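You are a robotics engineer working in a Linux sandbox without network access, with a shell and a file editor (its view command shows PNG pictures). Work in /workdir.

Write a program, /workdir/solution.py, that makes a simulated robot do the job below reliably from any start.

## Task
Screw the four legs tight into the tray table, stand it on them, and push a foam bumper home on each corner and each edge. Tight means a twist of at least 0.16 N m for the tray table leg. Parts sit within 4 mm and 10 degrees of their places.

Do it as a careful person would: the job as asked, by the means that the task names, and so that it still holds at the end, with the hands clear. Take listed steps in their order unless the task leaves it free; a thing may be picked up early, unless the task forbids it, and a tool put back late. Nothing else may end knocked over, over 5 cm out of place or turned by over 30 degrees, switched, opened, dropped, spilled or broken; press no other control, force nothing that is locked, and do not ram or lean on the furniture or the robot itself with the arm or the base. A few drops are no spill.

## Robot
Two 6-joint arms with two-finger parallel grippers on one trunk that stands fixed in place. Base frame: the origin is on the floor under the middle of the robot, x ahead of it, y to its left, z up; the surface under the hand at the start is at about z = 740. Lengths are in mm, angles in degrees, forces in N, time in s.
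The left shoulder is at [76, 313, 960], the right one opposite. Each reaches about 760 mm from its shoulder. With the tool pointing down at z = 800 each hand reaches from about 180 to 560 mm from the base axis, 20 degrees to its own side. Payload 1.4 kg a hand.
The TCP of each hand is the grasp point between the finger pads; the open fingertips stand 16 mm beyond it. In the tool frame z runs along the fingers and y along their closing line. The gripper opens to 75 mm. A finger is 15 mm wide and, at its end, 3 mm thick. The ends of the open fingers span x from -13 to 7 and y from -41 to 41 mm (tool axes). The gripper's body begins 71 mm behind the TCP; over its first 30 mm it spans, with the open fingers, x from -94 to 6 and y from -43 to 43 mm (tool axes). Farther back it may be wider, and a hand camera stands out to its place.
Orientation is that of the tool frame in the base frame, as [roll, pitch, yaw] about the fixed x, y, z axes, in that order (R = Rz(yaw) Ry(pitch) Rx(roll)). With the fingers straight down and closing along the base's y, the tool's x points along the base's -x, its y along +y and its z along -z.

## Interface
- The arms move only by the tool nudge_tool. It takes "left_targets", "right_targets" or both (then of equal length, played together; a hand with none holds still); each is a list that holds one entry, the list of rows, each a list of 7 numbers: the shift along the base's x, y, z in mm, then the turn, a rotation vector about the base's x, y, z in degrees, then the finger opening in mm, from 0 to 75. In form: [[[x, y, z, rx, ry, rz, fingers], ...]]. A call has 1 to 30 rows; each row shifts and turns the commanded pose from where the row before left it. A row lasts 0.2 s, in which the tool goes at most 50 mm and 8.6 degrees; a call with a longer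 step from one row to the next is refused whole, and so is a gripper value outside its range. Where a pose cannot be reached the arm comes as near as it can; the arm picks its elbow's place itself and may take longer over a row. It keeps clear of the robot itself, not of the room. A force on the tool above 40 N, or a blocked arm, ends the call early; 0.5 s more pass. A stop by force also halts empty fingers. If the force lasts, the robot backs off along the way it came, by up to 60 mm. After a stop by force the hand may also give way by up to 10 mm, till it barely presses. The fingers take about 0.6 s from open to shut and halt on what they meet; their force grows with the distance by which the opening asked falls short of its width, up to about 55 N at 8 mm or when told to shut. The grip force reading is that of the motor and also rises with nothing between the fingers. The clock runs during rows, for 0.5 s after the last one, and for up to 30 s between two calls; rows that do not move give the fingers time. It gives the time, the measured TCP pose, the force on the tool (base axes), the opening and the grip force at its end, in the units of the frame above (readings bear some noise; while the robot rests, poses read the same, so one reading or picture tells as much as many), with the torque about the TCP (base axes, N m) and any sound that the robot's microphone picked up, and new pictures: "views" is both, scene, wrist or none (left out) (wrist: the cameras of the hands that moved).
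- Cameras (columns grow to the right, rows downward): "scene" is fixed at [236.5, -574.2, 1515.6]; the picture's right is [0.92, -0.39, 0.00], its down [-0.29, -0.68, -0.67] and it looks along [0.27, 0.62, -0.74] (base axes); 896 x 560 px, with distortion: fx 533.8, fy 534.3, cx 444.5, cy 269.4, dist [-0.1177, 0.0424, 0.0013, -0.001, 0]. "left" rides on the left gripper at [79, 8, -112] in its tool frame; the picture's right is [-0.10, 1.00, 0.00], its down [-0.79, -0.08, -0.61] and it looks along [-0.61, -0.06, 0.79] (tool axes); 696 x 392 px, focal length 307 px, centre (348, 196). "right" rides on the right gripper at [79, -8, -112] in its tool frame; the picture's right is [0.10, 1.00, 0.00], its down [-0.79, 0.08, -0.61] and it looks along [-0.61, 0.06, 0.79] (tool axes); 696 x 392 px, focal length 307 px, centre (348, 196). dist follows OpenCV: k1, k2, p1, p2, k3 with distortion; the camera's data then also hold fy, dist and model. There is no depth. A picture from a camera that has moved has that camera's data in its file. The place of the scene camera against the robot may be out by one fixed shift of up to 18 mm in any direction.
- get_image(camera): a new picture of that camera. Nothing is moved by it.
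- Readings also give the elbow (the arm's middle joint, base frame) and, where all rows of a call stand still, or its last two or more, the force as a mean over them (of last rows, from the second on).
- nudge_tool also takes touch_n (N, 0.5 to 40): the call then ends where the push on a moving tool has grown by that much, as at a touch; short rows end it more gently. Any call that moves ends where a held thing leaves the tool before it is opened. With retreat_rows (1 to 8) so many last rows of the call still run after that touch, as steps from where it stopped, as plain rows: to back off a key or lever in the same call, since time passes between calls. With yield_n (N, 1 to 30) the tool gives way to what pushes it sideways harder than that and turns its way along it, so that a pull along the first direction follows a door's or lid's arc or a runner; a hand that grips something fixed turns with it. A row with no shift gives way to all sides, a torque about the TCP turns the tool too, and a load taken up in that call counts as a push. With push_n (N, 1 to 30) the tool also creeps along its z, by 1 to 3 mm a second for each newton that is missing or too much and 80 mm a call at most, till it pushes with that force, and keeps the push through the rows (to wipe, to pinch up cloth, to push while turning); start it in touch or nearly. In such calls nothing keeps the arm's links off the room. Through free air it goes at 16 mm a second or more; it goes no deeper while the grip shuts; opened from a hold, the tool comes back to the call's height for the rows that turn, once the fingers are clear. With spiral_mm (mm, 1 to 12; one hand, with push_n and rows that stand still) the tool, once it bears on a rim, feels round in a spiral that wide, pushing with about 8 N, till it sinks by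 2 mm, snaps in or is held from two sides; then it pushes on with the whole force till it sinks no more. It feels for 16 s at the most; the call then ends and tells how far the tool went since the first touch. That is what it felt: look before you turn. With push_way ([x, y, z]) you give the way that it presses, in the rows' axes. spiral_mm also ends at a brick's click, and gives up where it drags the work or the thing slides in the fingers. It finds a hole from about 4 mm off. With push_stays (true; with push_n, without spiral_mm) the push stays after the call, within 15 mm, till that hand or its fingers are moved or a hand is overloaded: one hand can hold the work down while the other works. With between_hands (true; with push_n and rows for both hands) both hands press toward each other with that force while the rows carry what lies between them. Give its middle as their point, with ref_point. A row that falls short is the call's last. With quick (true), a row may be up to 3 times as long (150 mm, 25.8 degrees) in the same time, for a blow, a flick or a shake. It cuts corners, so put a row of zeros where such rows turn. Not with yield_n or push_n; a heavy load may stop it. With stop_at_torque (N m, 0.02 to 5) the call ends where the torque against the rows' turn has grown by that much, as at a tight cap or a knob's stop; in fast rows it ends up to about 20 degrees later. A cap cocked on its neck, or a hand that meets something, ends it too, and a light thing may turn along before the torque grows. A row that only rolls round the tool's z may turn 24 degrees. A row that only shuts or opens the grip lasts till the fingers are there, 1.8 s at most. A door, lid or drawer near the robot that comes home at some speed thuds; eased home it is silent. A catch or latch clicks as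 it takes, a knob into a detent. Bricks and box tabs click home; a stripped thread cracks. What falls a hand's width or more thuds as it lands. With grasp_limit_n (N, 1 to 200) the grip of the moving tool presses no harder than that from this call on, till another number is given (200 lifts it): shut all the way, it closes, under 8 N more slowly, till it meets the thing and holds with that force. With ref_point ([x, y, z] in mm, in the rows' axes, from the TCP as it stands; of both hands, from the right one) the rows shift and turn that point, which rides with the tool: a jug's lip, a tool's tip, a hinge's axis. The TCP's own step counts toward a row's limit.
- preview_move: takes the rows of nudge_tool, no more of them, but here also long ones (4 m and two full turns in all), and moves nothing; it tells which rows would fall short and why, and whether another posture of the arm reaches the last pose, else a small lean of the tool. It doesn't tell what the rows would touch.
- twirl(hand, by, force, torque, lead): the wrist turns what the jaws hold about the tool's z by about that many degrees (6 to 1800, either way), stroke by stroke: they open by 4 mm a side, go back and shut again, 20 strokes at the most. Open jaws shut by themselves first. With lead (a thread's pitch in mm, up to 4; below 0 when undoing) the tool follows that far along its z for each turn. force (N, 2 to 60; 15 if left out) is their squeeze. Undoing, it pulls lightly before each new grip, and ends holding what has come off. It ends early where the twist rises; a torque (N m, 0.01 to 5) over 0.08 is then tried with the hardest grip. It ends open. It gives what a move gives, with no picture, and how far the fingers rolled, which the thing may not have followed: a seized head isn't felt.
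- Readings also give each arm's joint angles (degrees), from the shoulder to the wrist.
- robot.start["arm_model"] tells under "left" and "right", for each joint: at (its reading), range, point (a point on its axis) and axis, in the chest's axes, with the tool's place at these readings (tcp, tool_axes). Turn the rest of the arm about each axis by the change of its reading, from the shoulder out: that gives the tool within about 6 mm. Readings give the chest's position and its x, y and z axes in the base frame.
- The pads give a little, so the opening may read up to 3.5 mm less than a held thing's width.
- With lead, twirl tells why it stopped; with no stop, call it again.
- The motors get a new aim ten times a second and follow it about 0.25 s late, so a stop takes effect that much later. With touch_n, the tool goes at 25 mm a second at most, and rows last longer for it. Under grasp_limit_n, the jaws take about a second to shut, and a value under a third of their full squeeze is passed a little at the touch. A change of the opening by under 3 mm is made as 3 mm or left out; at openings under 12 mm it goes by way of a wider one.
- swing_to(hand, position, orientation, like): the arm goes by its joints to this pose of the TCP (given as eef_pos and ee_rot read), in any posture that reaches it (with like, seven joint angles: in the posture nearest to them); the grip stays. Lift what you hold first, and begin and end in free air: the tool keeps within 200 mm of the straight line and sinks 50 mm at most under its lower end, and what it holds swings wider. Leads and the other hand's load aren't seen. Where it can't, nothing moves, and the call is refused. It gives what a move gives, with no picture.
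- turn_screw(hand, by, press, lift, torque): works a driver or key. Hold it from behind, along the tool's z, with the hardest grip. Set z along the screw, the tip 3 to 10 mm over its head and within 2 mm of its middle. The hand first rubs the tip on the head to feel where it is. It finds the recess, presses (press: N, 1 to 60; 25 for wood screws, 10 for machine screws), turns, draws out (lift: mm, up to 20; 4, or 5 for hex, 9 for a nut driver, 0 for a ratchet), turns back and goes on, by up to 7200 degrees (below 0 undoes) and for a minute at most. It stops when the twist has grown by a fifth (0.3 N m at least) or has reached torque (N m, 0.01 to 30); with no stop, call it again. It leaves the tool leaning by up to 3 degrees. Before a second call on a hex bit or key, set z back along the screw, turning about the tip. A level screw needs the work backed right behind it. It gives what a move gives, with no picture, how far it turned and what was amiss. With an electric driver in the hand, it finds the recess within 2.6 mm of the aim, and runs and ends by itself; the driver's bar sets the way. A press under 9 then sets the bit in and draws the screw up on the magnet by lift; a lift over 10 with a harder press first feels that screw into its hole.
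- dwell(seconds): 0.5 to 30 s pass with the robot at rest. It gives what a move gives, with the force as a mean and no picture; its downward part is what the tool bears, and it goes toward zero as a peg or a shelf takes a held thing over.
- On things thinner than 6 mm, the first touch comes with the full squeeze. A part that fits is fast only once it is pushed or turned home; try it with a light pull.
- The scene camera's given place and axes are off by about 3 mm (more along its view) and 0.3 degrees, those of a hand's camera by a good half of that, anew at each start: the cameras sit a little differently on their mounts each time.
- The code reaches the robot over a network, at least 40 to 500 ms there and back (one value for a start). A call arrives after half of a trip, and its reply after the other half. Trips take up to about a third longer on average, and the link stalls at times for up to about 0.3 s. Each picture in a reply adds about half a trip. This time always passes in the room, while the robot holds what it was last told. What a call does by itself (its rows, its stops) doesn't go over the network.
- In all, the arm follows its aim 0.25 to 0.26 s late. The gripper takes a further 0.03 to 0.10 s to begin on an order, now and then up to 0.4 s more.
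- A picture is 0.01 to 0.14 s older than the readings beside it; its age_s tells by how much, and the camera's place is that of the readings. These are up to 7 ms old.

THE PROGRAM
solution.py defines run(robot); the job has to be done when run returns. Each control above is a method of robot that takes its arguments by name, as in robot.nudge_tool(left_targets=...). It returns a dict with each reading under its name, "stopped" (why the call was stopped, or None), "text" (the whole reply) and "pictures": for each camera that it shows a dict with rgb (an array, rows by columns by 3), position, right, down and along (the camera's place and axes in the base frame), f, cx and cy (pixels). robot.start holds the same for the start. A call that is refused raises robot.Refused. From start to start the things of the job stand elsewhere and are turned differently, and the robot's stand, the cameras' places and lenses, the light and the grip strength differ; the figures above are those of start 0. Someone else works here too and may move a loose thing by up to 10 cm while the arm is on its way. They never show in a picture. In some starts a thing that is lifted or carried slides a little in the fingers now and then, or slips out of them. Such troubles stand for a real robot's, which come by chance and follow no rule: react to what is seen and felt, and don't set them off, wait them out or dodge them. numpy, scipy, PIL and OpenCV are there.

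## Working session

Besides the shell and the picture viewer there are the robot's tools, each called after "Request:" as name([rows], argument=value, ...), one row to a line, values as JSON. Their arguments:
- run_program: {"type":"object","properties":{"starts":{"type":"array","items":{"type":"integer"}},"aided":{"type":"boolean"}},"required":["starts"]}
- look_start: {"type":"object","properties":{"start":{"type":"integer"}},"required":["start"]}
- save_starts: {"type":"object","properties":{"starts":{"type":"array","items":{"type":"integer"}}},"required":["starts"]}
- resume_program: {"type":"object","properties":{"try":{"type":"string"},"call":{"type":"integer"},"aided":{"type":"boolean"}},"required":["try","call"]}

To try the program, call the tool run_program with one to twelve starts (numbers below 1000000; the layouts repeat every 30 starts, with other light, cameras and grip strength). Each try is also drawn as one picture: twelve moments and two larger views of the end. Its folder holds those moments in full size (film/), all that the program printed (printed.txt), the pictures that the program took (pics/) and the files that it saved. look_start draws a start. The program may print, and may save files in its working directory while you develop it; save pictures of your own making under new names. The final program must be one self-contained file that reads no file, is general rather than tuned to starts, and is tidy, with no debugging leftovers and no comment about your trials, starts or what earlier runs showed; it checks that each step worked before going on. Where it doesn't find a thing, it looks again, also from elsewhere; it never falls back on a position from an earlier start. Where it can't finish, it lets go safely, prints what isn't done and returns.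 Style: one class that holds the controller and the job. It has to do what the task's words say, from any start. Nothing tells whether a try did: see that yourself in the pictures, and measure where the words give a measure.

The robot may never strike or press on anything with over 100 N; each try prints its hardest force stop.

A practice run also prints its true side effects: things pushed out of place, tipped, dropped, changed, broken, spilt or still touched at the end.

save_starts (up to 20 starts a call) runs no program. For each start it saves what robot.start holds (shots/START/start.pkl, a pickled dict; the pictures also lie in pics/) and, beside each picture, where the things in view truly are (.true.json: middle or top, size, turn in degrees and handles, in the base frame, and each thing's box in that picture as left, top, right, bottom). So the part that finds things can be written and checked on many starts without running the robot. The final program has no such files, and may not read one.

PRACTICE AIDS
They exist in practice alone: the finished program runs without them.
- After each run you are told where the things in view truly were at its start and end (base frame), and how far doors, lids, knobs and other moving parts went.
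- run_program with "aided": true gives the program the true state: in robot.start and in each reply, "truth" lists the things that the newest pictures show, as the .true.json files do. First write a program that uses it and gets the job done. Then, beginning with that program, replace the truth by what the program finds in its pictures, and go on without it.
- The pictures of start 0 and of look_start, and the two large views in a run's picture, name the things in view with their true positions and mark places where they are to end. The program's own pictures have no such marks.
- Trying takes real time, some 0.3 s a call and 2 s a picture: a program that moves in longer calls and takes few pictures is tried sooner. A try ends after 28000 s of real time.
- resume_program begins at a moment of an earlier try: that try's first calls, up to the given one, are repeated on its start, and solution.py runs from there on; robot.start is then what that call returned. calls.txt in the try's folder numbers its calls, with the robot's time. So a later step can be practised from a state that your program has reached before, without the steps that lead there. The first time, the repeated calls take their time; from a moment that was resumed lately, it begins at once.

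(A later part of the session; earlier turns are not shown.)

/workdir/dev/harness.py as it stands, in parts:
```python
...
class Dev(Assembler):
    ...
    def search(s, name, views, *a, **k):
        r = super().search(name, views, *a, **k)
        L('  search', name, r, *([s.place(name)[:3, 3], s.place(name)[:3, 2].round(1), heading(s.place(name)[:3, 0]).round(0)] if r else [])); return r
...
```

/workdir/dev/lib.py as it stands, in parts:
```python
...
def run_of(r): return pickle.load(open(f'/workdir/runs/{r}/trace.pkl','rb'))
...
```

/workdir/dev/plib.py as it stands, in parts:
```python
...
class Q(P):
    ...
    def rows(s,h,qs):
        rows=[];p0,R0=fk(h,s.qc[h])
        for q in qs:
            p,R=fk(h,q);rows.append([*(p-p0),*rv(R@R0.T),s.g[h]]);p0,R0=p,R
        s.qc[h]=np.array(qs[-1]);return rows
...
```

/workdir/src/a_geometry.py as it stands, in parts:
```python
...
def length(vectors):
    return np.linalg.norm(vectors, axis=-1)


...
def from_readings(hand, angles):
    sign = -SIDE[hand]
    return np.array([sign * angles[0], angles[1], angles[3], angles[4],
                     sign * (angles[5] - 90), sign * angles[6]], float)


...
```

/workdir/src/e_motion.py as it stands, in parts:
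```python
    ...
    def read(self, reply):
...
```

```bash
cd /workdir; cat src/i_*.py
```

```text
    # ----------------------------------------------------------------------------------- bumpers

    def upright(self, name):
        """The half turn, if one is needed, that gives a bumper's frame an upward z axis."""
        return np.eye(4) if self.place(name)[2, 2] > 0 else FLIPPED[self.things[name].kind]

    def seat_frame(self, kind, index):
        return self.place("tray") @ SEATS[kind][index]

    def wrist_load(self, hand, poses, forces):
        """The readings at these poses, and the commands that exert these forces there."""
        joints = self.joints_for(hand, poses)
        frames = chain(hand, joints)
        return joints, joints + torques(frames, frames[..., 6, :3, 3], forces) / STIFFNESS

    def seat_costs(self, hand, kind, index, ignore):
        """For each grasp on a bumper, how awkward it is to bring it onto the rim at this place."""
        entries = ENTRIES[kind]
        ways = self.seat_frame(kind, index) @ entries.poses[:, [0, 1, -2, -1]] @ entries.grasp[:, None]
        ways = np.concatenate([ways, ways[:, -1:] @ WITHDRAWING[1]], 1)
        return self.feasible(hand, ways, entries.cost, 34, ignore, 0.3, 200)

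    def pick_costs(self, hand, name, costs=0):
        """Adds to the cost of each grasp that of picking the bumper up with it."""
        grasps = self.place(name) @ self.upright(name) @ ENTRIES[self.things[name].kind].grasp
        return self.feasible(hand, grasps[:, None] @ WITHDRAWING, costs, FOAM_OPENING, [name], 1.5, 200)

    def plan_hold(self, hand, name, way, push, watched):
        """Where the other hand best presses on the table against a push at the end of a way, or None."""
        other, table, count = OTHER[hand], self.place("tray"), 4000
        spots = carry(table, self.random.uniform((-120, -75, -6), (120, 75, -6), (count, 3)))
        yaw, lean, side, roll = self.random.uniform((-10, -25, -35, -110), (10, 50, 35, 110), (count, 4)).T
        poses = (shift(*spots.T) @ pointing_down(heading(spots - BASE[other]) + yaw, lean, side)
                 @ spin(2, roll) @ shift(-2, 0, -16))
        if self.arms[other].held:
            poses[0], spots[0] = self.place(other), carry(self.place(other), np.array([[2, 0, 16]]))[0]
        force, borne = -HOLD_DOWN * Z - COUNTER * push * [1, 1, 0], TABLE_WEIGHT + HOLD_DOWN - push[2]
        spots, pushed = spots - table[:3, 3], way[-1, :3, 3] - table[:3, 3]
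        centre = (HOLD_DOWN * spots - push[2] * pushed + (1 - COUNTER) * push * (TABLE_HEIGHT - BOARD_TOP)) / borne
        room = (STUDS[0, :2] - np.abs(centre @ table[:3, :2])).min(1)
        turning = (np.cross(pushed - centre, push) + np.cross(spots - centre, force))[:, 2]
        joints, commands = self.wrist_load(other, poses, force)
        costs = ((turning / borne / 25) ** 2 + 20 / np.maximum(room, 1)
                 + (length((commands - joints)[:, 3:]) / 14) ** 2)
        costs -= 3 * self.in_sight(other, poses @ self.arms[other].lens, watched, 0).mean(1)
        costs[(room < 5) | (slack(commands) < 0) | (poses[:, 2, 2] > -0.7)] = np.inf
        costs[0] -= 2.5 * bool(self.arms[other].held)
        costs = self.feasible(other, poses[:, None] @ WITHDRAWING, costs, 0, ["tray", name], enough=300)
        best = np.argsort(costs)[:min(300, np.isfinite(costs).sum())]
        if not len(best):
            return None
        own = self.spheres_at(hand, self.joints_for(hand, way), 34).reshape(-1, 4)
        gaps = between(self.spheres_at(other, joints[best], 0), own)
        seated, pushing = self.wrist_load(hand, way[-1], push)
        for share in (0.5, 1, 1.2):
            gaps = np.minimum(gaps, between(
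                self.spheres_at(other, joints[best] + share * (commands - joints)[best], 0),
                self.spheres_at(hand, seated + share * (pushing - seated), 34)))
        costs = np.where(gaps > 30, costs[best] + 80 / np.maximum(gaps, 1), np.inf)
        return inverse(table) @ poses[best[np.argmin(costs)]] if np.isfinite(costs.min()) else None

    def plan_fitting(self, names, index):
        """The bumper, hand, entry and hold on the table with which this place is best filled, or None."""
        kind, options = self.things[names[0]].kind, []
        for hand in HANDS:
            at_seat = self.seat_costs(hand, kind, index, names)
            for name in names if np.isfinite(at_seat.min()) else ():
                costs = self.pick_costs(hand, name, at_seat)
                options += [(costs[i], name, hand, i) for i in np.argsort(costs)[:3] if np.isfinite(costs[i])]
        for cost, name, hand, i in sorted(options)[:5]:
            entry = SimpleNamespace(**{key: values[i] for key, values in vars(ENTRIES[kind]).items()})
            way = self.seat_frame(kind, index) @ entry.poses[[0, 1, -1]] @ entry.grasp
            push = self.plan_push(name, index, entry.poses[-1], hands=[hand], earlier=way)
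            if push:
                return SimpleNamespace(name=name, index=index, hand=hand, entry=entry, hold=push.hold, cost=cost)
        return None

    def plan_push(self, name, index, lying, endwise=False, hands=HANDS, earlier=np.zeros((0, 4, 4))):
        """The hand, its pose on a bumper that lies like this from its place, and the hold; or None."""
        kind, options = self.things[name].kind, []
        seat, line = self.seat_frame(kind, index), push_line(kind, lying, endwise)
        touches, overhangs, costs = TOUCHES[kind]
        touches, slants = line.face @ touches, np.tan(np.maximum(overhangs - 12, 0) * RAD)
        pushes = line.share * PUSHES[1] * ((seat @ line.goal)[:3, :3] @ line.inward - np.outer(slants, Z))
        ways = seat @ np.array([lying @ shift(*up * Z - 8 * line.inward) for up in (35, 0)] + [line.goal]) @ touches[:, None]
        for hand in hands:
            joints, commands = self.wrist_load(hand, ways[:, -1], pushes)
            totals = costs + (length(commands - joints) / 25) ** 2 + np.maximum(-slack(commands), 0) / 2
            totals = self.feasible(hand, ways, np.where(slack(commands) > -8, totals, np.inf),
                                   PUSH_OPENING[kind], [name]) + 2 * bool(self.arms[hand].held)
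            options += [(totals[i], hand, i) for i in np.argsort(totals)[:4] if np.isfinite(totals[i])]
        samples = SHAPES[kind].samples[::20, 0]
        on_rim = samples[np.argsort(-carry(lying, samples) @ INWARD[kind] - 0.3 * length(samples))[:12]]
        for cost, hand, i in sorted(options):
            hold = self.plan_hold(hand, name, np.concatenate([earlier, ways[i]]), pushes[i], carry(seat @ lying, on_rim))
            if hold is not None:
                return SimpleNamespace(hand=hand, touch=touches[i], slant=slants[i], hold=hold, cost=cost, line=line)
        return None

    def places_on_top(self, name):
        """Poses in which a bumper could lie upright on the standing table."""
        table, kind = self.place("tray") @ spin(0, 180), SHAPES[self.things[name].kind]
        x, y, yaw = self.random.uniform((-130, -80, 0), (130, 80, 360), (3000, 3)).T
        poses = shift(x, y, TRAY_HALF[2] + FOAM_HALF) @ spin(2, yaw)
        spheres = placed_spheres(poses, kind.spheres)
        poses = table @ poses[(np.abs(spheres[..., :2]) < TRAY_HALF[:2] - FOAM_LIP - 22).all((1, 2))][:300]
        others = [other for other in BUMPERS if other != name and self.things[other].seat is None]
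        return poses if not len(poses) else poses[self.gap_from(others, placed_spheres(poses, kind.spheres)) > 25]

    def plan_passing(self, name, index):
        """How to lay a bumper on the table top so that it can be taken to this place from there, or None."""
        kind, poses, upright = self.things[name].kind, self.places_on_top(name), self.upright(name)
        grasps, wishes = ENTRIES[kind].grasp, np.full(len(poses), np.inf)
        for hand in HANDS if len(poses) else ():
            at_seat = self.seat_costs(hand, kind, index, [name])
            best = np.argsort(at_seat)[:min(12, np.isfinite(at_seat).sum())]
            if len(best):
                picks = (poses[:, None] @ grasps[best]).reshape(-1, 1, 4, 4) @ WITHDRAWING
                totals = self.rate(hand, picks)[1].reshape(len(poses), -1) + at_seat[best]
                wishes = np.minimum(wishes, np.sort(totals)[:, :3].mean(1))
        fine = np.isfinite(wishes)
        return self.plan_move(name, HANDS, upright @ grasps, ENTRIES[kind].cost, FOAM_OPENING,
                              poses[fine] @ upright, 2 * wishes[fine])

    def hold_table(self, hand, pose):
        """Presses the shut fingers on the table top."""
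        if self.arms[hand].held:
            if length(difference(self.place("tray") @ pose, self.place(hand))) < 4:
                return
            self.release(hand, 0)
        self.arms[hand].opening = 0.0
        poses = self.place("tray") @ pose @ shift(0, 0, np.array([-40, -25, -12, -4, 0, 0]))
        self.travel(hand, self.joints_for(hand, poses[0]), hold=0)
        self.exert({hand: (poses[1:], np.outer([0, 0, 0, 0, -STEADYING], Z))}, 0.5, least=np.array([1, 1, 1, 1, 2]))
        self.arms[hand].held = "tray"
        self.loosen("tray", (1, 1, 0, 0, 0, 0.4))

    def lying(self, name, index):
        """A bumper's upright pose in the frame of one of its places."""
        return inverse(self.seat_frame(self.things[name].kind, index)) @ self.place(name) @ self.upright(name)

    def watch_bumper(self, hand, index):
        """Looks at the bumper in the hand from both hands; tells how it lies from its place."""
        name = self.arms[hand].held
        self.loosen(name, (1, 0.5, 1, 1, 1.5, 1), self.place(hand))
        self.loosen("tray", (1.5, 1.5, 0, 0, 0, 0.6))
        for view in self.pictures(hand, OTHER[hand]):
            self.absorb(view)
        if self.arms[hand].width < 3:
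            raise RuntimeError(f"the {name} slipped out of the fingers")
        L("   off", difference(self.lying(name, index), np.eye(4)), self.true_lying(name, index), self.arms[hand].width)
        return self.lying(name, index)

    def fit_bumper(self, plan):
        """Picks a bumper up and works its slot onto the rim, far enough for it to stay there."""
        name, index, hand, entry = plan.name, plan.index, plan.hand, plan.entry
        kind, upright, inward = self.things[name].kind, self.upright(name), unit(entry.forces[3] * [1, 1, 0])

        def way():
            return self.holding(hand, self.seat_frame(kind, index) @ entry.poses @ upright)

        def hover():
            """Close to the rim, foam that the fingers have squashed springs back and can be gripped hard."""
            toward = self.seat_frame(kind, index)[:3, :3] @ INWARD[kind] - 0.4 * Z
            for share in (1, 1.4, 1.8):
                dip = share * (self.arms[hand].width < 26) * (3 if name in CORNERS else 11)
                self.glide(hand, shift(*np.outer(toward, [0, dip, dip, 0])) @ way()[1], 0.35, least=2.5)
                if self.arms[hand].width > 26:
                    self.grip(hand, 0, grasp_limit_n=45)
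                    return self.watch_bumper(hand, index)
                self.watch_bumper(hand, index)

        def enter(steps, effort):
            """Goes through these steps of the entry; tells by how much the slot falls short."""
            seat, tools = self.seat_frame(kind, index), way()[steps]
            forces = effort * entry.forces[steps] @ seat[:3, :3].T
            levers = carry(seat @ entry.poses[steps], entry.lip[None])[:, 0] - tools[:, :3, 3]
            self.exert({hand: (tools, forces, np.cross(levers, forces) / 1000)}, 0.25, 2, least=4)
            self.show("entered", hand)
            miss = carry(np.array([entry.poses[-1], self.watch_bumper(hand, index)]), entry.lip[None])[:, 0]
            L("   miss", miss[1] - miss[0])
            return (miss[0] - miss[1]) @ inward if abs(miss[0, 2] - miss[1, 2]) < 9 else np.inf

        self.pick_up(hand, name, upright @ entry.grasp, FOAM_OPENING, FOAM_WIDTH, 12)
        self.travel(hand, self.joints_for(hand, way()[0]))
        self.hold_table(OTHER[hand], plan.hold)
        self.watch_bumper(hand, index)
        for _ in range(3):
            hover()
            self.mark("entry")
            short = enter(slice(1, None), 1)
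            if 5 < short < 13:
                short = enter([5 if name in CORNERS else 6], 1.8)
            if short < 10:
                self.lay_on_rim(name, index, self.lying(name, index))
                self.relax(hand)
                return self.release(hand, 36)
            self.glide(hand, shift(*-22 * self.seat_frame(kind, index)[:3, :3] @ inward) @ self.place(hand))
        raise RuntimeError(f"the {name} didn't go onto the rim")

    def lay_on_rim(self, name, index, lying):
        """Takes a bumper to lie level on the rim, shifted and turned like this from its place."""
        self.seat(name, index, SEATS[self.things[name].kind][index] @ shift(*lying[:2, 3], 0)
                  @ spin(2, heading(lying[:3, 0])) @ self.upright(name), (3, 3, 0.3, 0.7, 0.7, 3 if name in CORNERS else 1.5))

    def watch_rim(self, hand, name, guesses):
        """Looks at a bumper on the rim, trying several guesses of how it lies; tells whether one held."""
        index, view, before, results = self.things[name].seat, self.pictures(hand)[0], self.snapshot(), []
        for lying in guesses:
            self.restore(before)
            self.lay_on_rim(name, index, lying)
            support = self.absorb(view)
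            found = support.get(name, SimpleNamespace(share=0, worst=0))
            results.append((found.share + found.worst, self.is_seen(name, support), self.snapshot()))
            if found.share > 0.88 and found.worst > 0.7:
                break
        _, is_seen, best = max(results, key=lambda result: result[0])
        self.restore(best)
        L("   rim", [round(float(r[0]), 1) for r in results], difference(self.lying(name, index), np.eye(4)), self.true_lying(name, index))
        return is_seen

    def push_home(self, name):
        """Pushes on a bumper that is on the rim, while the other hand bears against it, till it snaps home.

        The push first goes the way that the bumper has still to slide, then straight onto the rim.
        """
        thing, upright, endwise = self.things[name], self.upright(name), self.pushes[name] % 2 == 1
        kind, index = thing.kind, thing.seat
        plan = self.plan_push(name, index, self.lying(name, index), endwise)
        if plan is None:
            raise RuntimeError(f"the {name} can't be pushed from anywhere")
        hand, other, line = plan.hand, OTHER[plan.hand], plan.line

        def behind(back, up=0):
            return self.place(name) @ upright @ shift(*up * Z - back * line.inward) @ plan.touch

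        if self.arms[hand].held:
            self.release(hand, 0)
        self.arms[hand].opening = PUSH_OPENING[kind]
        self.travel(hand, self.joints_for(hand, behind(8, 35)), hold=2)
        self.hold_table(other, plan.hold)
        if not self.watch_rim(hand, name, [self.lying(name, index) @ spin(2, turn) for turn in (0, -6, 6)]):
            self.find_on_rim(hand, name)
            self.travel(hand, self.joints_for(hand, behind(8, 35)))
        self.glide(hand, behind(8))
        self.settle(hand, behind(8), (4, 4, 2.5, 3, 3, 3), 1)
        seat, lying, snaps = self.seat_frame(kind, index), self.lying(name, index), self.snaps
        sliding = push_line(kind, lying, endwise).sliding if name in CORNERS else line.sliding
        ways = np.array([sliding] * 4 + [line.goal[:3, :3] @ line.inward] * 4) @ seat[:3, :3].T - plan.slant * Z
        shares = line.share * np.array([0, 0.15, 0.8, 0.8, 1, 1, 0, 0])[:, None]
        pushes = PUSHES[min(self.firmness[name], len(PUSHES) - 1)] * shares * ways
        bearing = -COUNTER * pushes * [1, 1, 0] - (STEADYING + shares * (HOLD_DOWN - STEADYING)) * Z
        self.pushes[name] += 1
        self.exert({hand: (np.array([behind(2), behind(0)] + [seat @ line.goal @ plan.touch] * 6), pushes),
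                    other: (np.array([self.place(other)] * 8), bearing)},
                   0.7, at_once=True, may_stop=True, least=np.array([1, 2, 7, 2, 3, 2, 5, 1]))
        self.show(f"pushed {pushes[[2, 4]].ravel()}", hand)
        felt = (inverse(seat) @ self.place(hand) @ inverse(plan.touch))[:3, 3]
        self.loosen("tray", (3, 3, 0, 0, 0, 1.2))
        self.glide(hand, shift(*25 * Z - 10 * ways[-1] * [1, 1, 0]) @ self.place(hand), 0.7, 2)
        if self.snaps > snaps:
            self.seat(name, index, SEATS[kind][index] @ shift(*INWARD[kind]) @ upright, np.full(6, 0.25))
            self.done.add(name)
            self.look(hand)
            self.firmness.update({like: min(self.firmness[name], 2) for like in BUMPERS
                                  if self.things[like].kind == kind})
        else:
            guesses = sorted([*bumper_stops(kind), lying, line.goal],
                             key=lambda stop: length((stop[:3, 3] - felt) * (INWARD[kind] > 0)))
            if not self.watch_rim(hand, name, guesses):
                self.find_on_rim(hand, name)
            self.firmness[name] += self.is_home(name)
            if self.firmness[name] > len(PUSHES):
                self.done.add(name)
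        if name in self.done:
            self.release(other, 0)

    def find_on_rim(self, hand, name):
        """Takes a better look at a bumper that should be on the rim."""
        kind, index = self.things[name].kind, self.things[name].seat
        lying = self.lying(name, index)
        self.look_at(carry(self.place(name), SHAPES[kind].probes[:14]), [name, "tray"], [hand], facing=Z)
        if not self.watch_rim(hand, name, [lying, *bumper_stops(kind)]):
            self.put(name, self.place(name), np.ones(6))
            self.things[name].lost = True
            raise RuntimeError(f"the {name} has come off the rim")

    def is_home(self, name):
        """Whether both ends of each of a bumper's slots lie down on the rim."""
        kind, lying = self.things[name].kind, self.lying(name, self.things[name].seat)
        ends = block((-1, 1), [0], [0]) * SHAPES[kind].solids[0].half[0]
        return ((carry(lying, ends) - ends)[:, INWARD[kind] > 0]).min() > -2.2

    def next_bumper_step(self):
        """Fits the next bumper, corners first and far places first, or lays it where it can be taken from."""
        for name in BUMPERS:
            if self.things[name].seat is not None and name not in self.done:
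                return self.push_home(name)
        for kind in SEATS:
            names = [name for name in BUMPERS if self.things[name].kind == kind]
            loose = [name for name in names if self.things[name].seat is None and self.is_known(name)]
            free = set(range(len(names))) - {self.things[name].seat for name in names}
            places = sorted(free, key=lambda index: -self.seat_frame(kind, index)[0, 3]) if loose else []
            for index in places:
                plan = self.plan_fitting(loose, index)
                if plan:
                    return self.fit_bumper(plan)
            for index in places:
                for name in loose:
                    plan = self.plan_passing(name, index)
                    if plan:
                        self.pick_up(plan.hand, name, plan.grasp, FOAM_OPENING, FOAM_WIDTH, 10)
                        return self.set_down(plan.hand, plan.target, FOAM_OPENING)
        raise RuntimeError("no bumper can be brought to its place")
```

```bash
cd /workdir; cat dev/harness.py dev/m_all.py lg.sh; cat dev/call.py; cat dev/lib.py | head -70
```

```text
# ---- development harness
import pickle as _pickle, time as _time, traceback as _tb, signal as _signal, base64 as _b64, zlib as _zlib
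np.set_printoptions(precision=1, suppress=True, linewidth=200)
_LOG = open('log.txt', 'w')
def L(*a):
    print(f'[{_REC.n} {_REC.t:.0f}]', *a, file=_LOG, flush=True)
class _Rec:
    def __init__(s, robot, n=0):
        s.r = robot; s.n = n; s.t = 0; s.Refused = robot.Refused; s.start = robot.start; s.calls = []; s.truth = None; s.t0 = _time.time()
    def __getattr__(s, name):
        def call(**k):
            if s.n > MAX_CALLS or _time.time() - s.t0 > MAX_WALL: raise SystemExit('too long')
            try: d = getattr(s.r, name)(**k)
            except s.Refused as e:
                L('REFUSED', name, e); raise
            s.n += 1; s.t = d.get('time', s.t)
            if d.get('pictures'): s.truth = d.get('truth')
            e = {a: b for a, b in d.items() if a != 'pictures'}; e['n'] = s.n; e['call'] = (name, k)
            e['pictures'] = {c: {a: b for a, b in p.items() if a != 'rgb'} for c, p in d.get('pictures', {}).items()}
            s.calls.append(e)
            if d.get('stopped'): L('STOPPED', d['stopped'])
            for line in d.get('text', '').split('\n'):
                if any(w in line.lower() for w in ('sound', 'heard', 'click', 'thud', 'crack')): L('SOUND', line)
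            return d
        return call
def _state(a):
    return dict(cov=a.cov, arms={h: dict(vars(x)) for h, x in a.arms.items()}, things={n: dict(vars(x)) for n, x in a.things.items()},
                extra={k: v for k, v in vars(a).items() if k not in ('cov', 'arms', 'things', 'robot', 'views', 'reply', 'trace', 'marks')})
def _load(a, st):
    a.cov = st['cov']; a.arms = {h: SimpleNamespace(**x) for h, x in st['arms'].items()}
    for x in a.arms.values():
        if not hasattr(x, 'rows'): vars(x).update(rows=0, lessons=0, bias=np.zeros(6), friction=IDLE_FRICTION.copy())
    a.things = {n: SimpleNamespace(**x) for n, x in st['things'].items()}; [vars(t).setdefault('is_clear', True) for t in a.things.values()]; a.done = set(); a.pushes, a.firmness, a.snaps = dict.fromkeys(BUMPERS, 0), dict.fromkeys(BUMPERS, 0), 0; a.searches, a.least_left = dict.fromkeys(PARTS, 0), np.inf; vars(a).update(st['extra'])
def _short(n): return n[0] + n[1] + n[-1]
_NAMES = {'tray': 'tray table top', 'leg': 'tray table leg', 'corner bumper': 'corner bumper', 'long bumper': 'long edge bumper', 'short bumper': 'short edge bumper'}
def _centre(kind, M):
    return carry(M, np.array([{'tray': (0, 0, 8), 'leg': (0, 0, 0), 'corner bumper': (12.9, 12.9, 0)}.get(kind, (0, 4, 0))], float))[0]
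class Dev(Assembler):
    def __init__(s, robot):
        super().__init__(robot); s.trace = []; s.marks = {}
    def errs(s, names=None):
        out = {}
        if not _REC.truth: return out
        for n in names or s.things:
            k = s.things[n].kind; T = [t for t in _REC.truth if t['name'] == _NAMES.get(k)]
            if T:
                B = [t for t in _REC.truth if 'board' in t['name']]; c = _centre(k, s.place(n))
                if B: b = s.place('board'); c = carry(inverse(b), c[None])[0] + [*B[0]['centre'][:2], 746]
                t = min(T, key=lambda t: length(c - t['centre'])); out[_short(n)] = (c - t['centre'], t['yaw'], t['tilt'])
        return out
    def watch_rim(s, *a):
        s.quiet = True
        try: return super().watch_rim(*a)
        finally: s.quiet = False
    def absorb(s, view):
        H = s.place(view.hand); sup = super().absorb(view); d = difference(s.place(view.hand), H)
        if not getattr(s, 'quiet', 0): L('  look', view.hand, 'innov', round(length(d[:3]), 1), round(length(d[3:]), 2), ' '.join(f'{_short(n)}:{x.pixels:.0f}/{x.share:.2f}/{x.worst:.2f}' + '!' * s.things[n].lost for n, x in sup.items() if x.pixels > 30 and (x.worst < .6 or s.things[n].parent in HANDS)),
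          *[f'{k}{e}' for k, e in s.errs([n for n in sup if s.things[n].parent in HANDS] or ['board']).items()])
        st = _state(s); st.pop('cov'); s.trace.append((_REC.n, view.hand, _pickle.dumps(st)))
        return sup
    def search(s, name, views, *a, **k):
        r = super().search(name, views, *a, **k)
        L('  search', name, r, *([s.place(name)[:3, 3], s.place(name)[:3, 2].round(1), heading(s.place(name)[:3, 0]).round(0)] if r else [])); return r
    def note(s, name, score, ev, sup):
        L('    cand', name, round(float(score), 2), round(ev), s.place(name)[:3, 3], s.place(name)[:3, 2], s.place(name)[:3, 1], ' '.join(f'{x.pixels:.0f}/{x.share:.2f}' for x in sup))
    def settle(s, hand, *a, **k):
        n = _REC.n; r = super().settle(hand, *a, **k); L('  settle', hand, round(r, 2), 'calls', _REC.n - n); return r
    def grip(s, hand, opening, **k):
        r = super().grip(hand, opening, **k); L('  grip', hand, round(opening, 1), '->', r, s.reply[hand + '_finger_force']); return r
    def plan_move(s, name, *a, **k):
        r = super().plan_move(name, *a, **k)
        L('  plan', name, *([r.hand, round(r.cost, 1), 'slant', round(np.arccos(-r.grasp[2, 2]) / RAD), 'at', r.grasp[:3, 3], 'to', r.target[:3, 3], r.target[:3, 2]] if r else [None])); return r
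    def twist_felt(s, hand):
        r = super().twist_felt(hand); L('  twist', r, 'lag', s.arms[hand].lag, s.truth_near(s.place(hand)[:3, 3])); return r
    def bore(s, name, index):
        r = super().bore(name, index); L('  bore', r, s.truth_near(s.place(name)[:3, 3])); return r
    def truth_near(s, p, word='leg'):
        T = [t for t in getattr(s, 'reply', {}).get('truth') or [] if isinstance(t, dict) and word in t['name']]
        return min([(t['centre'], t['yaw'], t['tilt']) for t in T], key=lambda t: length(p - t[0])) if T else ''
    def true_lying(s, name, index):
        kind = s.things[name].kind; b = s.truth_near(s.place(name)[:3, 3], _NAMES[kind]); t = s.truth_near(s.place(name)[:3, 3], 'top')
        if not b or not t: return b
        T = s.place('tray'); T = shift(*t[0][:2], 884) @ spin(2, heading(T[:3, 0]) + wrapped(t[1] - heading(T[:3, 0]), 180)) @ spin(0, 180); S = T @ SEATS[kind][index]
        yaw = wrapped(b[1] - heading(S[:3, 0]) - 45 * (kind == 'corner bumper'), 90 if kind == 'corner bumper' else 180)
        return 'true', carry(inverse(S), np.array([b[0]]))[0] - _centre(kind, spin(2, yaw)), round(yaw), b[2], t[0][:2], t[1]
    def attempt(s, action):
        def logged():
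            try: action()
            except (RuntimeError, s.robot.Refused) as e:
                L('MISHAP', e, [f.name for f in _tb.extract_tb(e.__traceback__) if f.name not in ('method', 'logged')][-5:]); raise
        logged.__name__ = action.__name__
        return super().attempt(logged)
    def mark(s, tag):
        L('MARK', tag); s.marks[_REC.n] = _pickle.dumps(_state(s))
    def show(s, tag, hand):
        d = s.reply; arm = s.arms[hand]
        L(tag, hand, 'p', s.place(hand)[:3, 3], 'q', arm.joints, 'lag', arm.lag, 'F', d[hand + '_ft_force'], d[hand + '_ft_torque'], 'w', arm.width)
def _traced(name):
    def method(s, *a, **k):
        s.mark(name + ' ' + ' '.join(str(x) for x in a if isinstance(x, (str, int)))); t = _time.process_time()
        try: return getattr(Assembler, name)(s, *a, **k)
        except RuntimeError as e:
            L('FAILED', name, e); raise
    setattr(Dev, name, method)
for _n in ('find','stand_up','set_on_stud','screw_in','tighten','shift_tray','drag','pick_up','set_down','turn_over','tip_onto_edge','tip_onto_feet','rake','fit_bumper','push_home','check_slot','let_go'):
    if hasattr(Assembler, _n): _traced(_n)
MAX_CALLS, MAX_WALL, RESUME = 1600, 6000, None
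def run(robot):
    global _REC
    def stop(*a): raise SystemExit('watchdog')
    try: _signal.signal(_signal.SIGVTALRM, stop); _signal.setitimer(_signal.ITIMER_VIRTUAL, 2400, 5)
    except Exception: pass
    _REC = _Rec(robot, RESUME[0] if RESUME else 0)
    if RESUME:
        a = Dev.__new__(Dev); a.robot = _REC; a.views = []; a.trace = []; a.marks = {}; _load(a, _pickle.loads(_zlib.decompress(_b64.b64decode(RESUME[1]))))
    else: a = Dev(_REC)
    try: main(a)
    except BaseException:
        L(_tb.format_exc()); print(_tb.format_exc()[-700:])
    a.mark('end')
    _pickle.dump(dict(calls=_REC.calls, trace=a.trace, marks=a.marks, start={k: v for k, v in robot.start.items()}), open('trace.pkl', 'wb'))
    print('calls', _REC.n, 'time', _REC.t, 'cpu', round(_time.process_time()), 'wall', round(_time.time() - _REC.t0))
def _pf(s, names, index):
    r = Assembler.plan_fitting(s, names, index); seat = s.seat_frame(s.things[names[0]].kind, index)
    L('  fitting', index, seat[:2, 3], *([r.name, r.hand, round(r.cost, 1), 'at', r.entry.grasp[:3, 3], r.entry.grasp[:3, 2], 'q', s.joints_for(r.hand, seat @ r.entry.poses[-1] @ r.entry.grasp).round(), 'hold', (s.place('tray') @ r.hold)[:3, 3].round()] if r else [None])); return r
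Dev.plan_fitting = _pf
def _pp(s, name, index, pose, *a, **k):
    r = Assembler.plan_push(s, name, index, pose, *a, **k)
    if not k or not r: L('  pushing', name, index, *([r.hand, round(r.cost, 1), 'at', r.touch[:3, 3], r.touch[:3, 2], 'slant', round(r.slant, 2), 'q', s.joints_for(r.hand, s.seat_frame(s.things[name].kind, index) @ r.touch).round(), 'hold', (s.place('tray') @ r.hold)[:3, 3].round()] if r else [None]))
    return r
Dev.plan_push = _pp
def main(a):
    if RESUME: a.survey = lambda: None
    a.run()
#!/bin/bash
# lg.sh RUN [from] : condensed log
cat /workdir/runs/$1*/log.txt | grep -v -E "^ +(File|return|~|\^|self|a\.|try)" | cut -c1-${W:-230}
exec(open('/workdir/dev/lib.py').read())
d=run_of(sys.argv[1])
for c in d['calls']:
    if c['n'] in map(int,sys.argv[2:]):
        print(c['n'],c['call'][0],{k:v for k,v in c['call'][1].items() if 'targets' not in k},len(c['call'][1].get('left_targets',[[]])[0]))
        print('  ',' | '.join(l for l in c['text'].split('\n') if not l.startswith(('chest','truth')) and 'elbow' not in l))
import sys,pickle,json,time,glob,os
os.chdir('/tmp')
src=''.join(open(f).read() for f in sorted(glob.glob('/workdir/src/[a-y]_*.py')))+open('/workdir/dev/harness.py').read()
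exec(src)
os.chdir('/workdir')
def L(*a): 
    if VERB: print(*a)
VERB=False
def run_of(r): return pickle.load(open(f'/workdir/runs/{r}/trace.pkl','rb'))
def with_pics(r,d):
    files=sorted(glob.glob(f'/workdir/runs/{r}/pics/*_*.png'),key=lambda f:int(os.path.basename(f).split('_')[0]))
    byhand={h:[f for f in files if f.endswith(h+'.png') and not os.path.basename(f).startswith('000')] for h in HANDS+('scene',)}
    for c in d['calls'][::-1]:
        for h,p in c['pictures'].items():
            if byhand[h]: p['file']=byhand[h].pop()
    return d
def rgb_of(p): return cv2.imread(p['file'])[...,::-1].copy()
class Replay:
    class Refused(Exception): pass
    def __init__(s,r):
        s.d=with_pics(r,run_of(r));s.start=s.d['start'];s.i=0
    def __getattr__(s,name):
        def call(**k):
            c=dict(s.d['calls'][s.i]);s.i+=1
            assert c['call'][0]==name
            c['pictures']={h:dict(p,rgb=rgb_of(p)) for h,p in c['pictures'].items()}
            return c
        return call
def state_at(d,n,pick=None):
    a=Dev.__new__(Dev);a.views=[];a.trace=[];a.marks={};_load(a,pickle.loads(d['marks'][n]));return a
def all_truth(d,upto=10**9):
    T={}
    for c in [d['start']]+[c for c in d['calls'] if c['n']<=upto]:
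        for t in c.get('truth') or []: T[t['name'],tuple(np.round(np.array(t['centre'])/8))]=t
    return list(T.values())
def compare(a,T):
    B=[t for t in T if 'board' in t['name']][0];b=a.place('board');Bt=shift(*B['centre'][:2],746)@spin(2,wrapped(B['yaw']+90,180));out=[]
    for n in PARTS+['leaflet']:
        if n not in a.things or a.things[n].lost: out.append(f'{_short(n)}:MISSING');continue
        k=a.things[n].kind;M=Bt@inverse(b)@a.place(n);c=_centre(k,M)
        if k=='leaflet': c=M[:3,3]+[0,0,133]
        TT=[t for t in T if t['name']==_NAMES.get(k,'tray table leaflet')]
        if not TT: continue
        t=min(TT,key=lambda t:length(c-t['centre']));e=c-t['centre']
        if k=='leg':
            tilt=np.degrees(np.arccos(M[2,2]));ang=wrapped(heading(M[:3,2])-t['yaw']+90) if 10<t['tilt']<170 else 0
            out.append(f"{_short(n)}:{e[0]:.0f},{e[1]:.0f},{e[2]:.0f}/{tilt-t['tilt']:.0f}")
        elif k in('long bumper','short bumper'):
            if length(e)>2.5 or M[1,1]<.99: out.append(f"{_short(n)}:{e.round(0)} slot {M[:3,1].round(1)}")
        elif length(e)>(2.5 if k!='leaflet' else 12): out.append(f"{_short(n)}:{e.round(0)}")
    return ' '.join(out)+f" board {(b[:2,3]-Bt[:2,3]).round(0)}"
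def overlay(a,view,rgb,sc=2):
    im=cv2.resize(np.clip(rgb[...,::-1]*1.2,0,255).astype(np.uint8),None,fx=sc,fy=sc,interpolation=cv2.INTER_CUBIC)
    cam=a.camera(view.hand)
    for name,(P,n,col,sp,by) in a.outlines(view,[k for k,t in a.things.items() if not t.lost]).items():
        px=project(view,cam,carry(a.drawn(name),P));d,f=find_edges(view,px,n,col,by,np.full(len(P),2.6))
        for u,ok in zip(px,f&(np.abs(d)<1.6)): cv2.circle(im,(int((u[0]+.5)*sc),int((u[1]+.5)*sc)),1,(0,255,0) if ok else (0,0,255),-1)
    return im
```

```bash
cd /workdir; grep -n "" runs/053_start1/log.txt | awk -F: '$1>0' | grep -v " look \|cand\|search" | sed -n '/fitting/,$p' | cut -c1-230 | head -90
```

```text
262:[264 861]   fitting 2 [ 482.7 -126.6] None
263:[264 861]   fitting 3 [474.  203.3] corner bumper 4 left 3.1 at [37.8  4.   6.3] [-0.1  0.  -1. ] q [-11.  30.  86.  58.  -4. -15.] hold [340.  54. 902.]
264:[264 861] MARK fit_bumper 
265:[264 861] MARK pick_up left corner bumper 4 12
267:[268 873]   grip left 0 -> 26.5 8.3
268:[273 892] STOPPED stopped in row 15 (right hand): the arm was blocked (hand on something outside); the commanded pose is now the measured one
269:[274 893] FAILED fit_bumper a move was stopped: stopped in row 15 (right hand): the arm was blocked (hand on something outside); the commanded pose is now the measured one
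270:[274 893] MISHAP a move was stopped: stopped in row 15 (right hand): the arm was blocked (hand on something outside); the commanded pose is now the measured one ['next_bumper_step', 'fit_bumper', 'hold_table', 'exert', 'drive'
271:[274 893] MARK let_go 
272:[278 899] MARK set_down left
273:[281 909]   fitting 2 [ 482.6 -126.6] None
274:[281 909]   fitting 3 [473.8 203.3] corner bumper 2 left 3.1 at [37.8  4.   6.3] [-0.1  0.  -1. ] q [-11.  30.  86.  58.  -4. -15.] hold [345.  61. 903.]
275:[281 909] MARK fit_bumper 
276:[281 909] MARK pick_up left corner bumper 2 12
278:[285 919]   grip left 0 -> 25.8 5.2
281:[290 934]    off [-32.9 -28.2  42.4   1.2   9.7   1.2] ('true', array([-35.5, -34.2,  40. ]), 0, 86, [360.0, 36.0], -88.0) 21.4
282:[292 940]   grip left 0 -> 28.7 38.4
285:[293 941]    off [-26.2 -27.1   9.5   1.4  10.    0.5] ('true', array([-28.2, -27.5,   7. ]), 0, 86, [360.0, 36.0], -88.0) 28.7
286:[293 941] MARK entry
287:[294 948] entered left p [435.3 228.8 893.3] q [-11.7  32.4  82.   63.3  -5.6 -14.4] lag [-0.4  1.7  0.2  7.1  2.1  0.4] F [0.3, -0.3, -0.8] [0.05, -0.43, 0.07] w 28.7
290:[295 949]    off [ -0.8 -30.1   1.2  -0.5   1.3   0.3] ('true', array([ -2.3, -29.4,   0. ]), 0, 91, [360.0, 36.0], -88.0) 28.7
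291:[295 949]    miss [ 1.2 -0.9  0.4]
292:[297 953] MARK push_home corner bumper 2
293:[297 953]   pushing corner bumper 2 3 left 1.9 at [-6.1 -6.1  6.3] [-0.1 -0.1 -1. ] slant 0.0 q [-10.  39.  71.  67.  -9. -59.] hold [347.  61. 906.]
294:[299 958]    rim [1.6, 1.6, 1.6] [ -2.  -29.4   0.2   0.6   0.2  -0.4] ('true', array([ -2.3, -29.4,   0. ]), 0, 91, [360.0, 36.0], -88.0)
295:[300 961]   settle left 0.28 calls 0
296:[301 968] STOPPED stopped in row 28 (right hand): the arm was blocked (hand on something outside); the commanded pose is now the measured one
297:[301 968] SOUND heard: snap
298:[303 970] pushed [ -0.8 -14.4   0.  -12.3 -13.1  -0. ] left p [479.5 212.2 890. ] q [ -9.9  39.5  70.9  67.3  -8.5 -58.4] lag [ 0.  0.  0. -0.  0.  0.] F [-0.6, 0.4, 0.5] [0.03, 0.0, 0.01] w 27.9
300:[306 975]   fitting 2 [ 484.3 -126. ] None
301:[306 975]   pushing corner bumper 4 1 None
302:[306 975]   fitting 1 [ 254.4 -133. ] None
303:[306 975]   fitting 0 [244.3 196.8] corner bumper 4 left 3.0 at [37.   4.   5.6] [ 0.  0. -1.] q [-49.  -1. 127.  56.  -2.  37.] hold [384.  10. 904.]
304:[306 975] MARK fit_bumper 
305:[306 975] MARK pick_up left corner bumper 4 12
307:[310 988]   grip left 0 -> 26.4 10.5
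310:[317 1013]    off [-32.5 -31.1  40.8   1.    9.2   1.4] ('true', array([-32.4, -31.8,  40. ]), 1, 83, [360.0, 36.0], -88.0) 21.2
311:[319 1019]   grip left 0 -> 29.2 38.7
314:[320 1020]    off [-24.  -26.1  11.8  -1.    9.7  -0.2] ('true', array([-23.5, -27.8,   9. ]), 0, 83, [360.0, 36.0], -88.0) 29.2
315:[320 1020] MARK entry
316:[321 1027] entered left p [221.2 157.7 888. ] q [-49.4  -2.2 127.7  54.6  -1.6  37.9] lag [-0.7 -1.5  0.4 -5.8  4.3  0.6] F [3.2, 2.0, -0.2] [0.3, 0.17, 0.13] w 29.2
319:[322 1028]    off [  0.3 -26.5   0.7  -0.4   0.3  -0.9] ('true', array([  1.4, -28.7,  -0. ]), 0, 91, [360.0, 36.0], -88.0) 29.2
320:[322 1028]    miss [3.  2.2 0.3]
321:[324 1033] MARK push_home corner bumper 4
322:[324 1033]   pushing corner bumper 4 0 left 4.5 at [-13.  -13.    6.3] [ 0.5 -0.  -0.8] slant 0.0 q [ -9. -11. 138.  51.  30.  35.] hold [388.   9. 906.]
323:[326 1038]    rim [2.0] [ -2.4 -27.8   0.2   1.   -0.9  -2.2] ('true', array([  0. , -28.2,  -0. ]), -2, 91, [360.0, 36.0], -88.0)
324:[327 1040]   settle left 0.81 calls 0
325:[328 1047] SOUND heard: snap
326:[328 1047] pushed [ 14.4  -1.    0.   13.2 -12.3   0. ] left p [232.5 212.9 889.5] q [ -8.7 -10.7 137.5  50.9  28.8  34.8] lag [ 0.   0.4  0.9  0.9  0.1 -0. ] F [-0.7, -0.4, 1.0] [0.0, -0.02, 0.03] w 26.4
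328:[331 1053]   fitting 2 [ 481.7 -124.6] None
329:[331 1053]   fitting 1 [ 251.8 -130.1] None
330:[331 1053]   plan corner bumper 1 left 6.7 slant 38 at [41.9  4.   6.4] to [361.1   7.5 906.2] [-0.  0.  1.]
331:[331 1053] MARK pick_up left corner bumper 1 10
333:[336 1064]   grip left 0 -> 27.7 6.4
334:[337 1066] MARK set_down left
335:[342 1083]   fitting 2 [ 482.7 -124.9] corner bumper 1 right 2.7 at [ 4.  37.8  6.3] [ 0.  -0.1 -1. ] q [19. 37. 75. 61.  0. 18.] hold [371.   1. 903.]
336:[342 1083] MARK fit_bumper 
337:[342 1083] MARK pick_up right corner bumper 1 12
339:[347 1097]   grip right 0 -> 28.1 6.6
342:[352 1112]    off [-28.9 -33.1  43.9  -9.9  -0.3  -1.6] ('true', array([-29. , -35.4,  42. ]), -1, 85, [361.0, 36.0], -88.0) 21.8
343:[354 1118]   grip right 0 -> 29.1 38.3
346:[355 1119]    off [-28.1 -25.1   7.9  -8.1  -0.8  -0.4] ('true', array([-28.3, -26.9,   6. ]), 1, 85, [361.0, 36.0], -88.0) 29.1
347:[355 1119] MARK entry
348:[356 1126] entered right p [ 446.  -152.8  893.4] q [19.8 37.3 74.  63.8  0.9 16. ] lag [ 0.7  1.9  0.3  6.9 -2.2 -0.4] F [-1.0, -3.5, -0.2] [0.55, -0.62, -0.19] w 28.9
351:[357 1127]    off [-29.4   0.6   0.6   0.9   0.8   0.4] ('true', array([-29.3,   0.2,   0. ]), 1, 91, [361.0, 36.0], -88.0) 28.9
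352:[357 1127]    miss [-0.4  2.8  0.4]
353:[359 1131] MARK push_home corner bumper 1
354:[359 1131]   pushing corner bumper 1 2 right 2.0 at [-7.3 -7.3  5.7] [ 0.1 -0.1 -1. ] slant 0.0 q [14. 44. 65. 65. -6. 58.] hold [370.   3. 905.]
355:[362 1138]    rim [1.5, 1.5, 1.6] [-29.3   0.4   0.4   0.1  -1.5   1.6] ('true', array([-28.1,  -0.1,   0. ]), 2, 91, [361.0, 35.0], -88.0)
356:[363 1141]   settle right 0.34 calls 0
357:[364 1148] STOPPED stopped in row 28 (left hand): the arm was blocked (hand on something outside); the commanded pose is now the measured one
358:[364 1148] SOUND heard: snap
359:[366 1150] pushed [ -0.8  14.4  -0.  -13.1  12.3  -0. ] right p [ 492.  -135.1  888.5] q [13.8 44.8 63.6 65.8 -6.6 56.9] lag [-0.1 -0.   0.1 -0.   0.   0. ] F [0.0, 0.5, -0.1] [-0.06, -0.02, 0.02] w 27.9
361:[369 1155]   fitting 1 [ 254.5 -130.9] None
362:[369 1155]   plan corner bumper 3 left 6.4 slant 22 at [39.2  4.   5.3] to [332.1  25.9 906. ] [-0.  0.  1.]
363:[369 1155] MARK pick_up left corner bumper 3 10
365:[373 1167]   grip left 0 -> 26.5 11.1
366:[374 1169] MARK set_down left
367:[377 1178]   pushing corner bumper 3 1 None
368:[377 1178]   pushing corner bumper 3 1 None
369:[377 1178]   fitting 1 [ 254.5 -131. ] corner bumper 3 right 2.8 at [35.2  4.   6.7] [ 0.3  0.  -1. ] q [ 31.  -1. 125.  43.   5.  29.] hold [348.   2. 904.]
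370:[377 1178] MARK fit_bumper 
371:[377 1178] MARK pick_up right corner bumper 3 12
373:[382 1196]   grip right 0 -> 27.5 6.4
376:[387 1209]    off [-37.7 -27.3  43.    0.5   7.9  -0. ] ('true', array([-38.3, -28.1,  42. ]), 0, 83, [361.0, 35.0], -88.0) 21.2
377:[389 1215]   grip right 0 -> 29.1 38.6
380:[390 1216]    off [-25.2 -27.7  12.2  -0.9   9.7  -0.7] ('true', array([-25.5, -27.3,   9. ]), -1, 82, [361.0, 35.0], -88.0) 29.1
381:[390 1216] MARK entry
382:[391 1223] entered right p [ 277.9 -157.6  890. ] q [ 30.1  -0.8 125.4  44.5   2.9  27.7] lag [-0.9 -1.3 -0.1 -8.9  5.1  0.6] F [-4.9, 1.8, 1.7] [-0.05, 0.06, 0.23] w 29.1
385:[392 1224]    off [  0.8 -28.6   0.7  -0.2  -0.4  -0.2] ('true', array([  1.9, -29.7,   0. ]), 1, 91, [361.0, 35.0], -88.0) 29.1
```

```bash
cd /workdir; cat > dev/blk.py <<'E'
exec(open('/workdir/dev/lib.py').read())
import re
np.set_printoptions(precision=1,suppress=True,linewidth=220)
for r in sys.argv[1:]:
    d=run_of(r)
    cs=d['calls']
    for i,c in enumerate(cs):
        st=c.get('stopped')
        if st and ('blocked' in st or 'force' in st):
            h='left' if 'left hand' in st else 'right'
            k=c['call'][1]; rows=k.get(h+'_targets')
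            n=len(rows[0]) if rows else 0
            q=from_readings(h,c[h+'_joint angles'])
            # command pose
            m=re.search(r'row (\d+)',st)
            last=np.array(rows[0])[-5:,:6] if rows else None
            print(r[-7:],c['n'],h,'row',m and m.group(1),'/',n,'both' if 'left_targets' in k and 'right_targets' in k else '', 'force' if 'force' in st else '', 'q',q.round(),'F',c[h+'_ft_force'],c[h+'_ft_torque'],'w',c[h+'_grip_width'],'last',length(last[:,:3]).round() if rows else '')
E
python3 dev/blk.py 053_start0 053_start1 053_start2 053_start3 053_start4 053_start5 053_start7 053_start9; python3 dev/call.py 053_start1 273
```

```text
_start0 387 right row 15 / 15   q [ 58.  22. 105.  12.  15.  70.] F [-1.8, -2.0, 4.2] [-0.04, 0.04, -0.01] w 0.0 last [16. 16. 12.  6.  0.]
_start0 403 right row 16 / 16   q [ 59.  22. 106.   8.  -8. -58.] F [-0.9, -1.7, 5.2] [-0.05, 0.03, -0.01] w 0.0 last [15. 15. 12.  6.  0.]
_start0 760 right row 10 / 12   q [ 37.  33.  80.  49. -15.  20.] F [1.8, -0.9, 7.8] [-0.08, 0.06, -0.02] w 0.0 last [16. 16. 13.  6.  0.]
_start1 273 right row 15 / 15   q [ 58.  12. 123.   2.   0. -74.] F [-0.8, -0.6, 4.2] [0.01, 0.02, -0.01] w 0.0 last [16. 15. 12.  6.  0.]
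_start1 301 right row 28 / 28 both  q [ 48.  16. 111.  17. -24. -73.] F [-0.2, -1.9, 3.7] [-0.01, 0.02, -0.03] w 0.0 last [5. 5. 1. 0. 0.]
_start1 364 left row 28 / 28 both  q [-39.  11. 120.   8.   2. -42.] F [-0.7, 1.6, 3.7] [-0.02, 0.02, -0.05] w 0.0 last [4. 4. 1. 0. 0.]
_start1 412 left row 15 / 15   q [-48.   8. 128.   7.  -7.  92.] F [-3.0, 1.4, 3.3] [0.01, 0.06, -0.01] w 0.0 last [15. 15. 11.  6.  0.]
_start1 437 left row 1 / 1 both  q [-49.   5. 130.   6.  -0.  75.] F [-1.1, 0.9, 3.0] [0.02, 0.07, 0.01] w 0.0 last [0.]
_start1 446 left row 28 / 28 both  q [-49.   5. 130.   6.  -0.  75.] F [0.4, 0.3, 1.7] [0.01, 0.02, -0.02] w 0.0 last [8. 8. 2. 0. 0.]
_start1 492 left row 3 / 3  force q [-29. -41. 155.  32.  23.  38.] F [-2.4, 3.4, 4.1] [-0.08, -0.02, -0.05] w 0.2 last [24.  7.  0.]
_start2 366 left row 15 / 15   q [-51.  16. 114.  10.  19.  65.] F [-1.4, 0.7, 3.9] [0.05, 0.02, 0.0] w 0.0 last [15. 15. 12.  6.  0.]
_start2 485 left row 5 / 5   q [-28.  75.   2.  77.  13. -44.] F [0.9, 0.3, -0.1] [-0.01, 0.01, -0.03] w 0.0 last [24. 44. 29. 29.  0.]
_start3 398 left row 15 / 15   q [-55.  19. 107.  11.  -9. -53.] F [-0.4, 0.6, 3.9] [0.04, 0.08, 0.03] w 0.0 last [16. 15. 12.  6.  0.]
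_start3 415 left row 15 / 15   q [-64.  21. 108.   4.  -7.  56.] F [-0.7, 0.5, 3.0] [0.0, 0.0, 0.02] w 0.0 last [16. 16. 13.  6.  0.]
_start3 542 left row 15 / 15   q [-59.  17. 116.   7.  -5.  92.] F [-0.7, 0.7, 3.3] [0.0, 0.07, -0.02] w 0.0 last [16. 16. 12.  6.  0.]
_start3 687 left row 15 / 15   q [-53.  39.  77.  20.  13. -37.] F [0.5, 0.8, 4.5] [0.06, -0.01, -0.01] w 0.0 last [16. 16. 13.  6.  0.]
_start4 318 left row 24 / 25  force q [ 15.  27. 112.  46.  20. 106.] F [0.1, 0.9, 0.7] [-0.2, 0.02, -0.04] w 29.1 last [29. 26. 17.  5.  0.]
_start4 333 right row 13 / 13  force q [ 50.  11. 119.  18.  28.  39.] F [0.4, 0.4, -1.1] [-0.03, 0.0, -0.05] w 0.0 last [50. 50. 50. 40. 22.]
_start4 383 right row 10 / 13   q [ 57.  14. 113.  12.  21.  23.] F [-0.4, 0.3, 2.7] [-0.02, 0.02, 0.0] w 0.0 last [14. 14. 11.  5.  0.]
_start4 413 right row 16 / 16   q [55. 32. 90. 18.  1. 72.] F [-0.5, -0.9, 4.2] [-0.03, 0.02, -0.02] w 0.0 last [15. 15. 12.  6.  0.]
_start4 429 right row 15 / 15   q [ 59.  23. 101.  15.  14.  62.] F [-0.7, -0.4, 3.9] [-0.05, 0.06, 0.0] w 0.0 last [16. 15. 12.  6.  0.]
_start5 300 right row 4 / 12   q [ 65.  16. 101.  49.  11.  45.] F [-0.1, 1.4, 4.3] [-0.1, 0.06, 0.01] w 0.0 last [16. 16. 13.  6.  0.]
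_start7 330 left row 15 / 15   q [-48.  12. 119.   9.  21.  70.] F [-1.3, 1.8, 3.7] [0.02, 0.03, 0.01] w 0.0 last [15. 15. 12.  6.  0.]
_start7 359 left row 28 / 28 both  q [-58.  12. 118.   8.  -1.  41.] F [-0.3, 2.4, 4.0] [0.04, 0.0, -0.01] w 0.0 last [4. 4. 1. 0. 0.]
_start9 385 left row 15 / 15   q [-58.   8. 125.  -2.  -3.  48.] F [-1.4, 1.0, 3.4] [0.02, 0.01, 0.0] w 0.0 last [16. 15. 12.  6.  0.]
_start9 613 left row 2 / 3  force q [-39. -34. 152.  21. -18. -24.] F [-1.1, 0.5, 1.3] [0.02, -0.07, 0.02] w 0.0 last [23.  9.  0.]
273 nudge_tool {} 0
   time: 891.9 | left_eef_pos: [463.3, 229.3, 926.5] | left_ee_rot: [178.1, 15.1, -175.1] | left_ft_force: [-0.2, -0.2, 1.0] | left_ft_torque: [0.04, -0.04, 0.01] | left_grip_width: 21.4 | left_finger_force: 8.9 | left_joint angles: [10.7, 27.2, 0.0, 82.1, 56.6, 95.8, 15.2] | right_eef_pos: [335.2, 53.4, 902.3] | right_ee_rot: [-138.3, 10.7, -44.4] | right_ft_force: [-0.8, -0.6, 4.2] | right_ft_torque: [0.01, 0.02, -0.01] | right_grip_width: 0.0 | right_finger_force: 35.4 | right_joint angles: [57.6, 12.3, 0.0, 122.8, 2.1, 90.2, -74.0] | right joints allow a turn about the tool's z of: [200.0, -40.0] | stops so far: 1 | stopped in row 15 (right hand): the arm was blocked (hand on something outside); the commanded pose is now the measured one
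```

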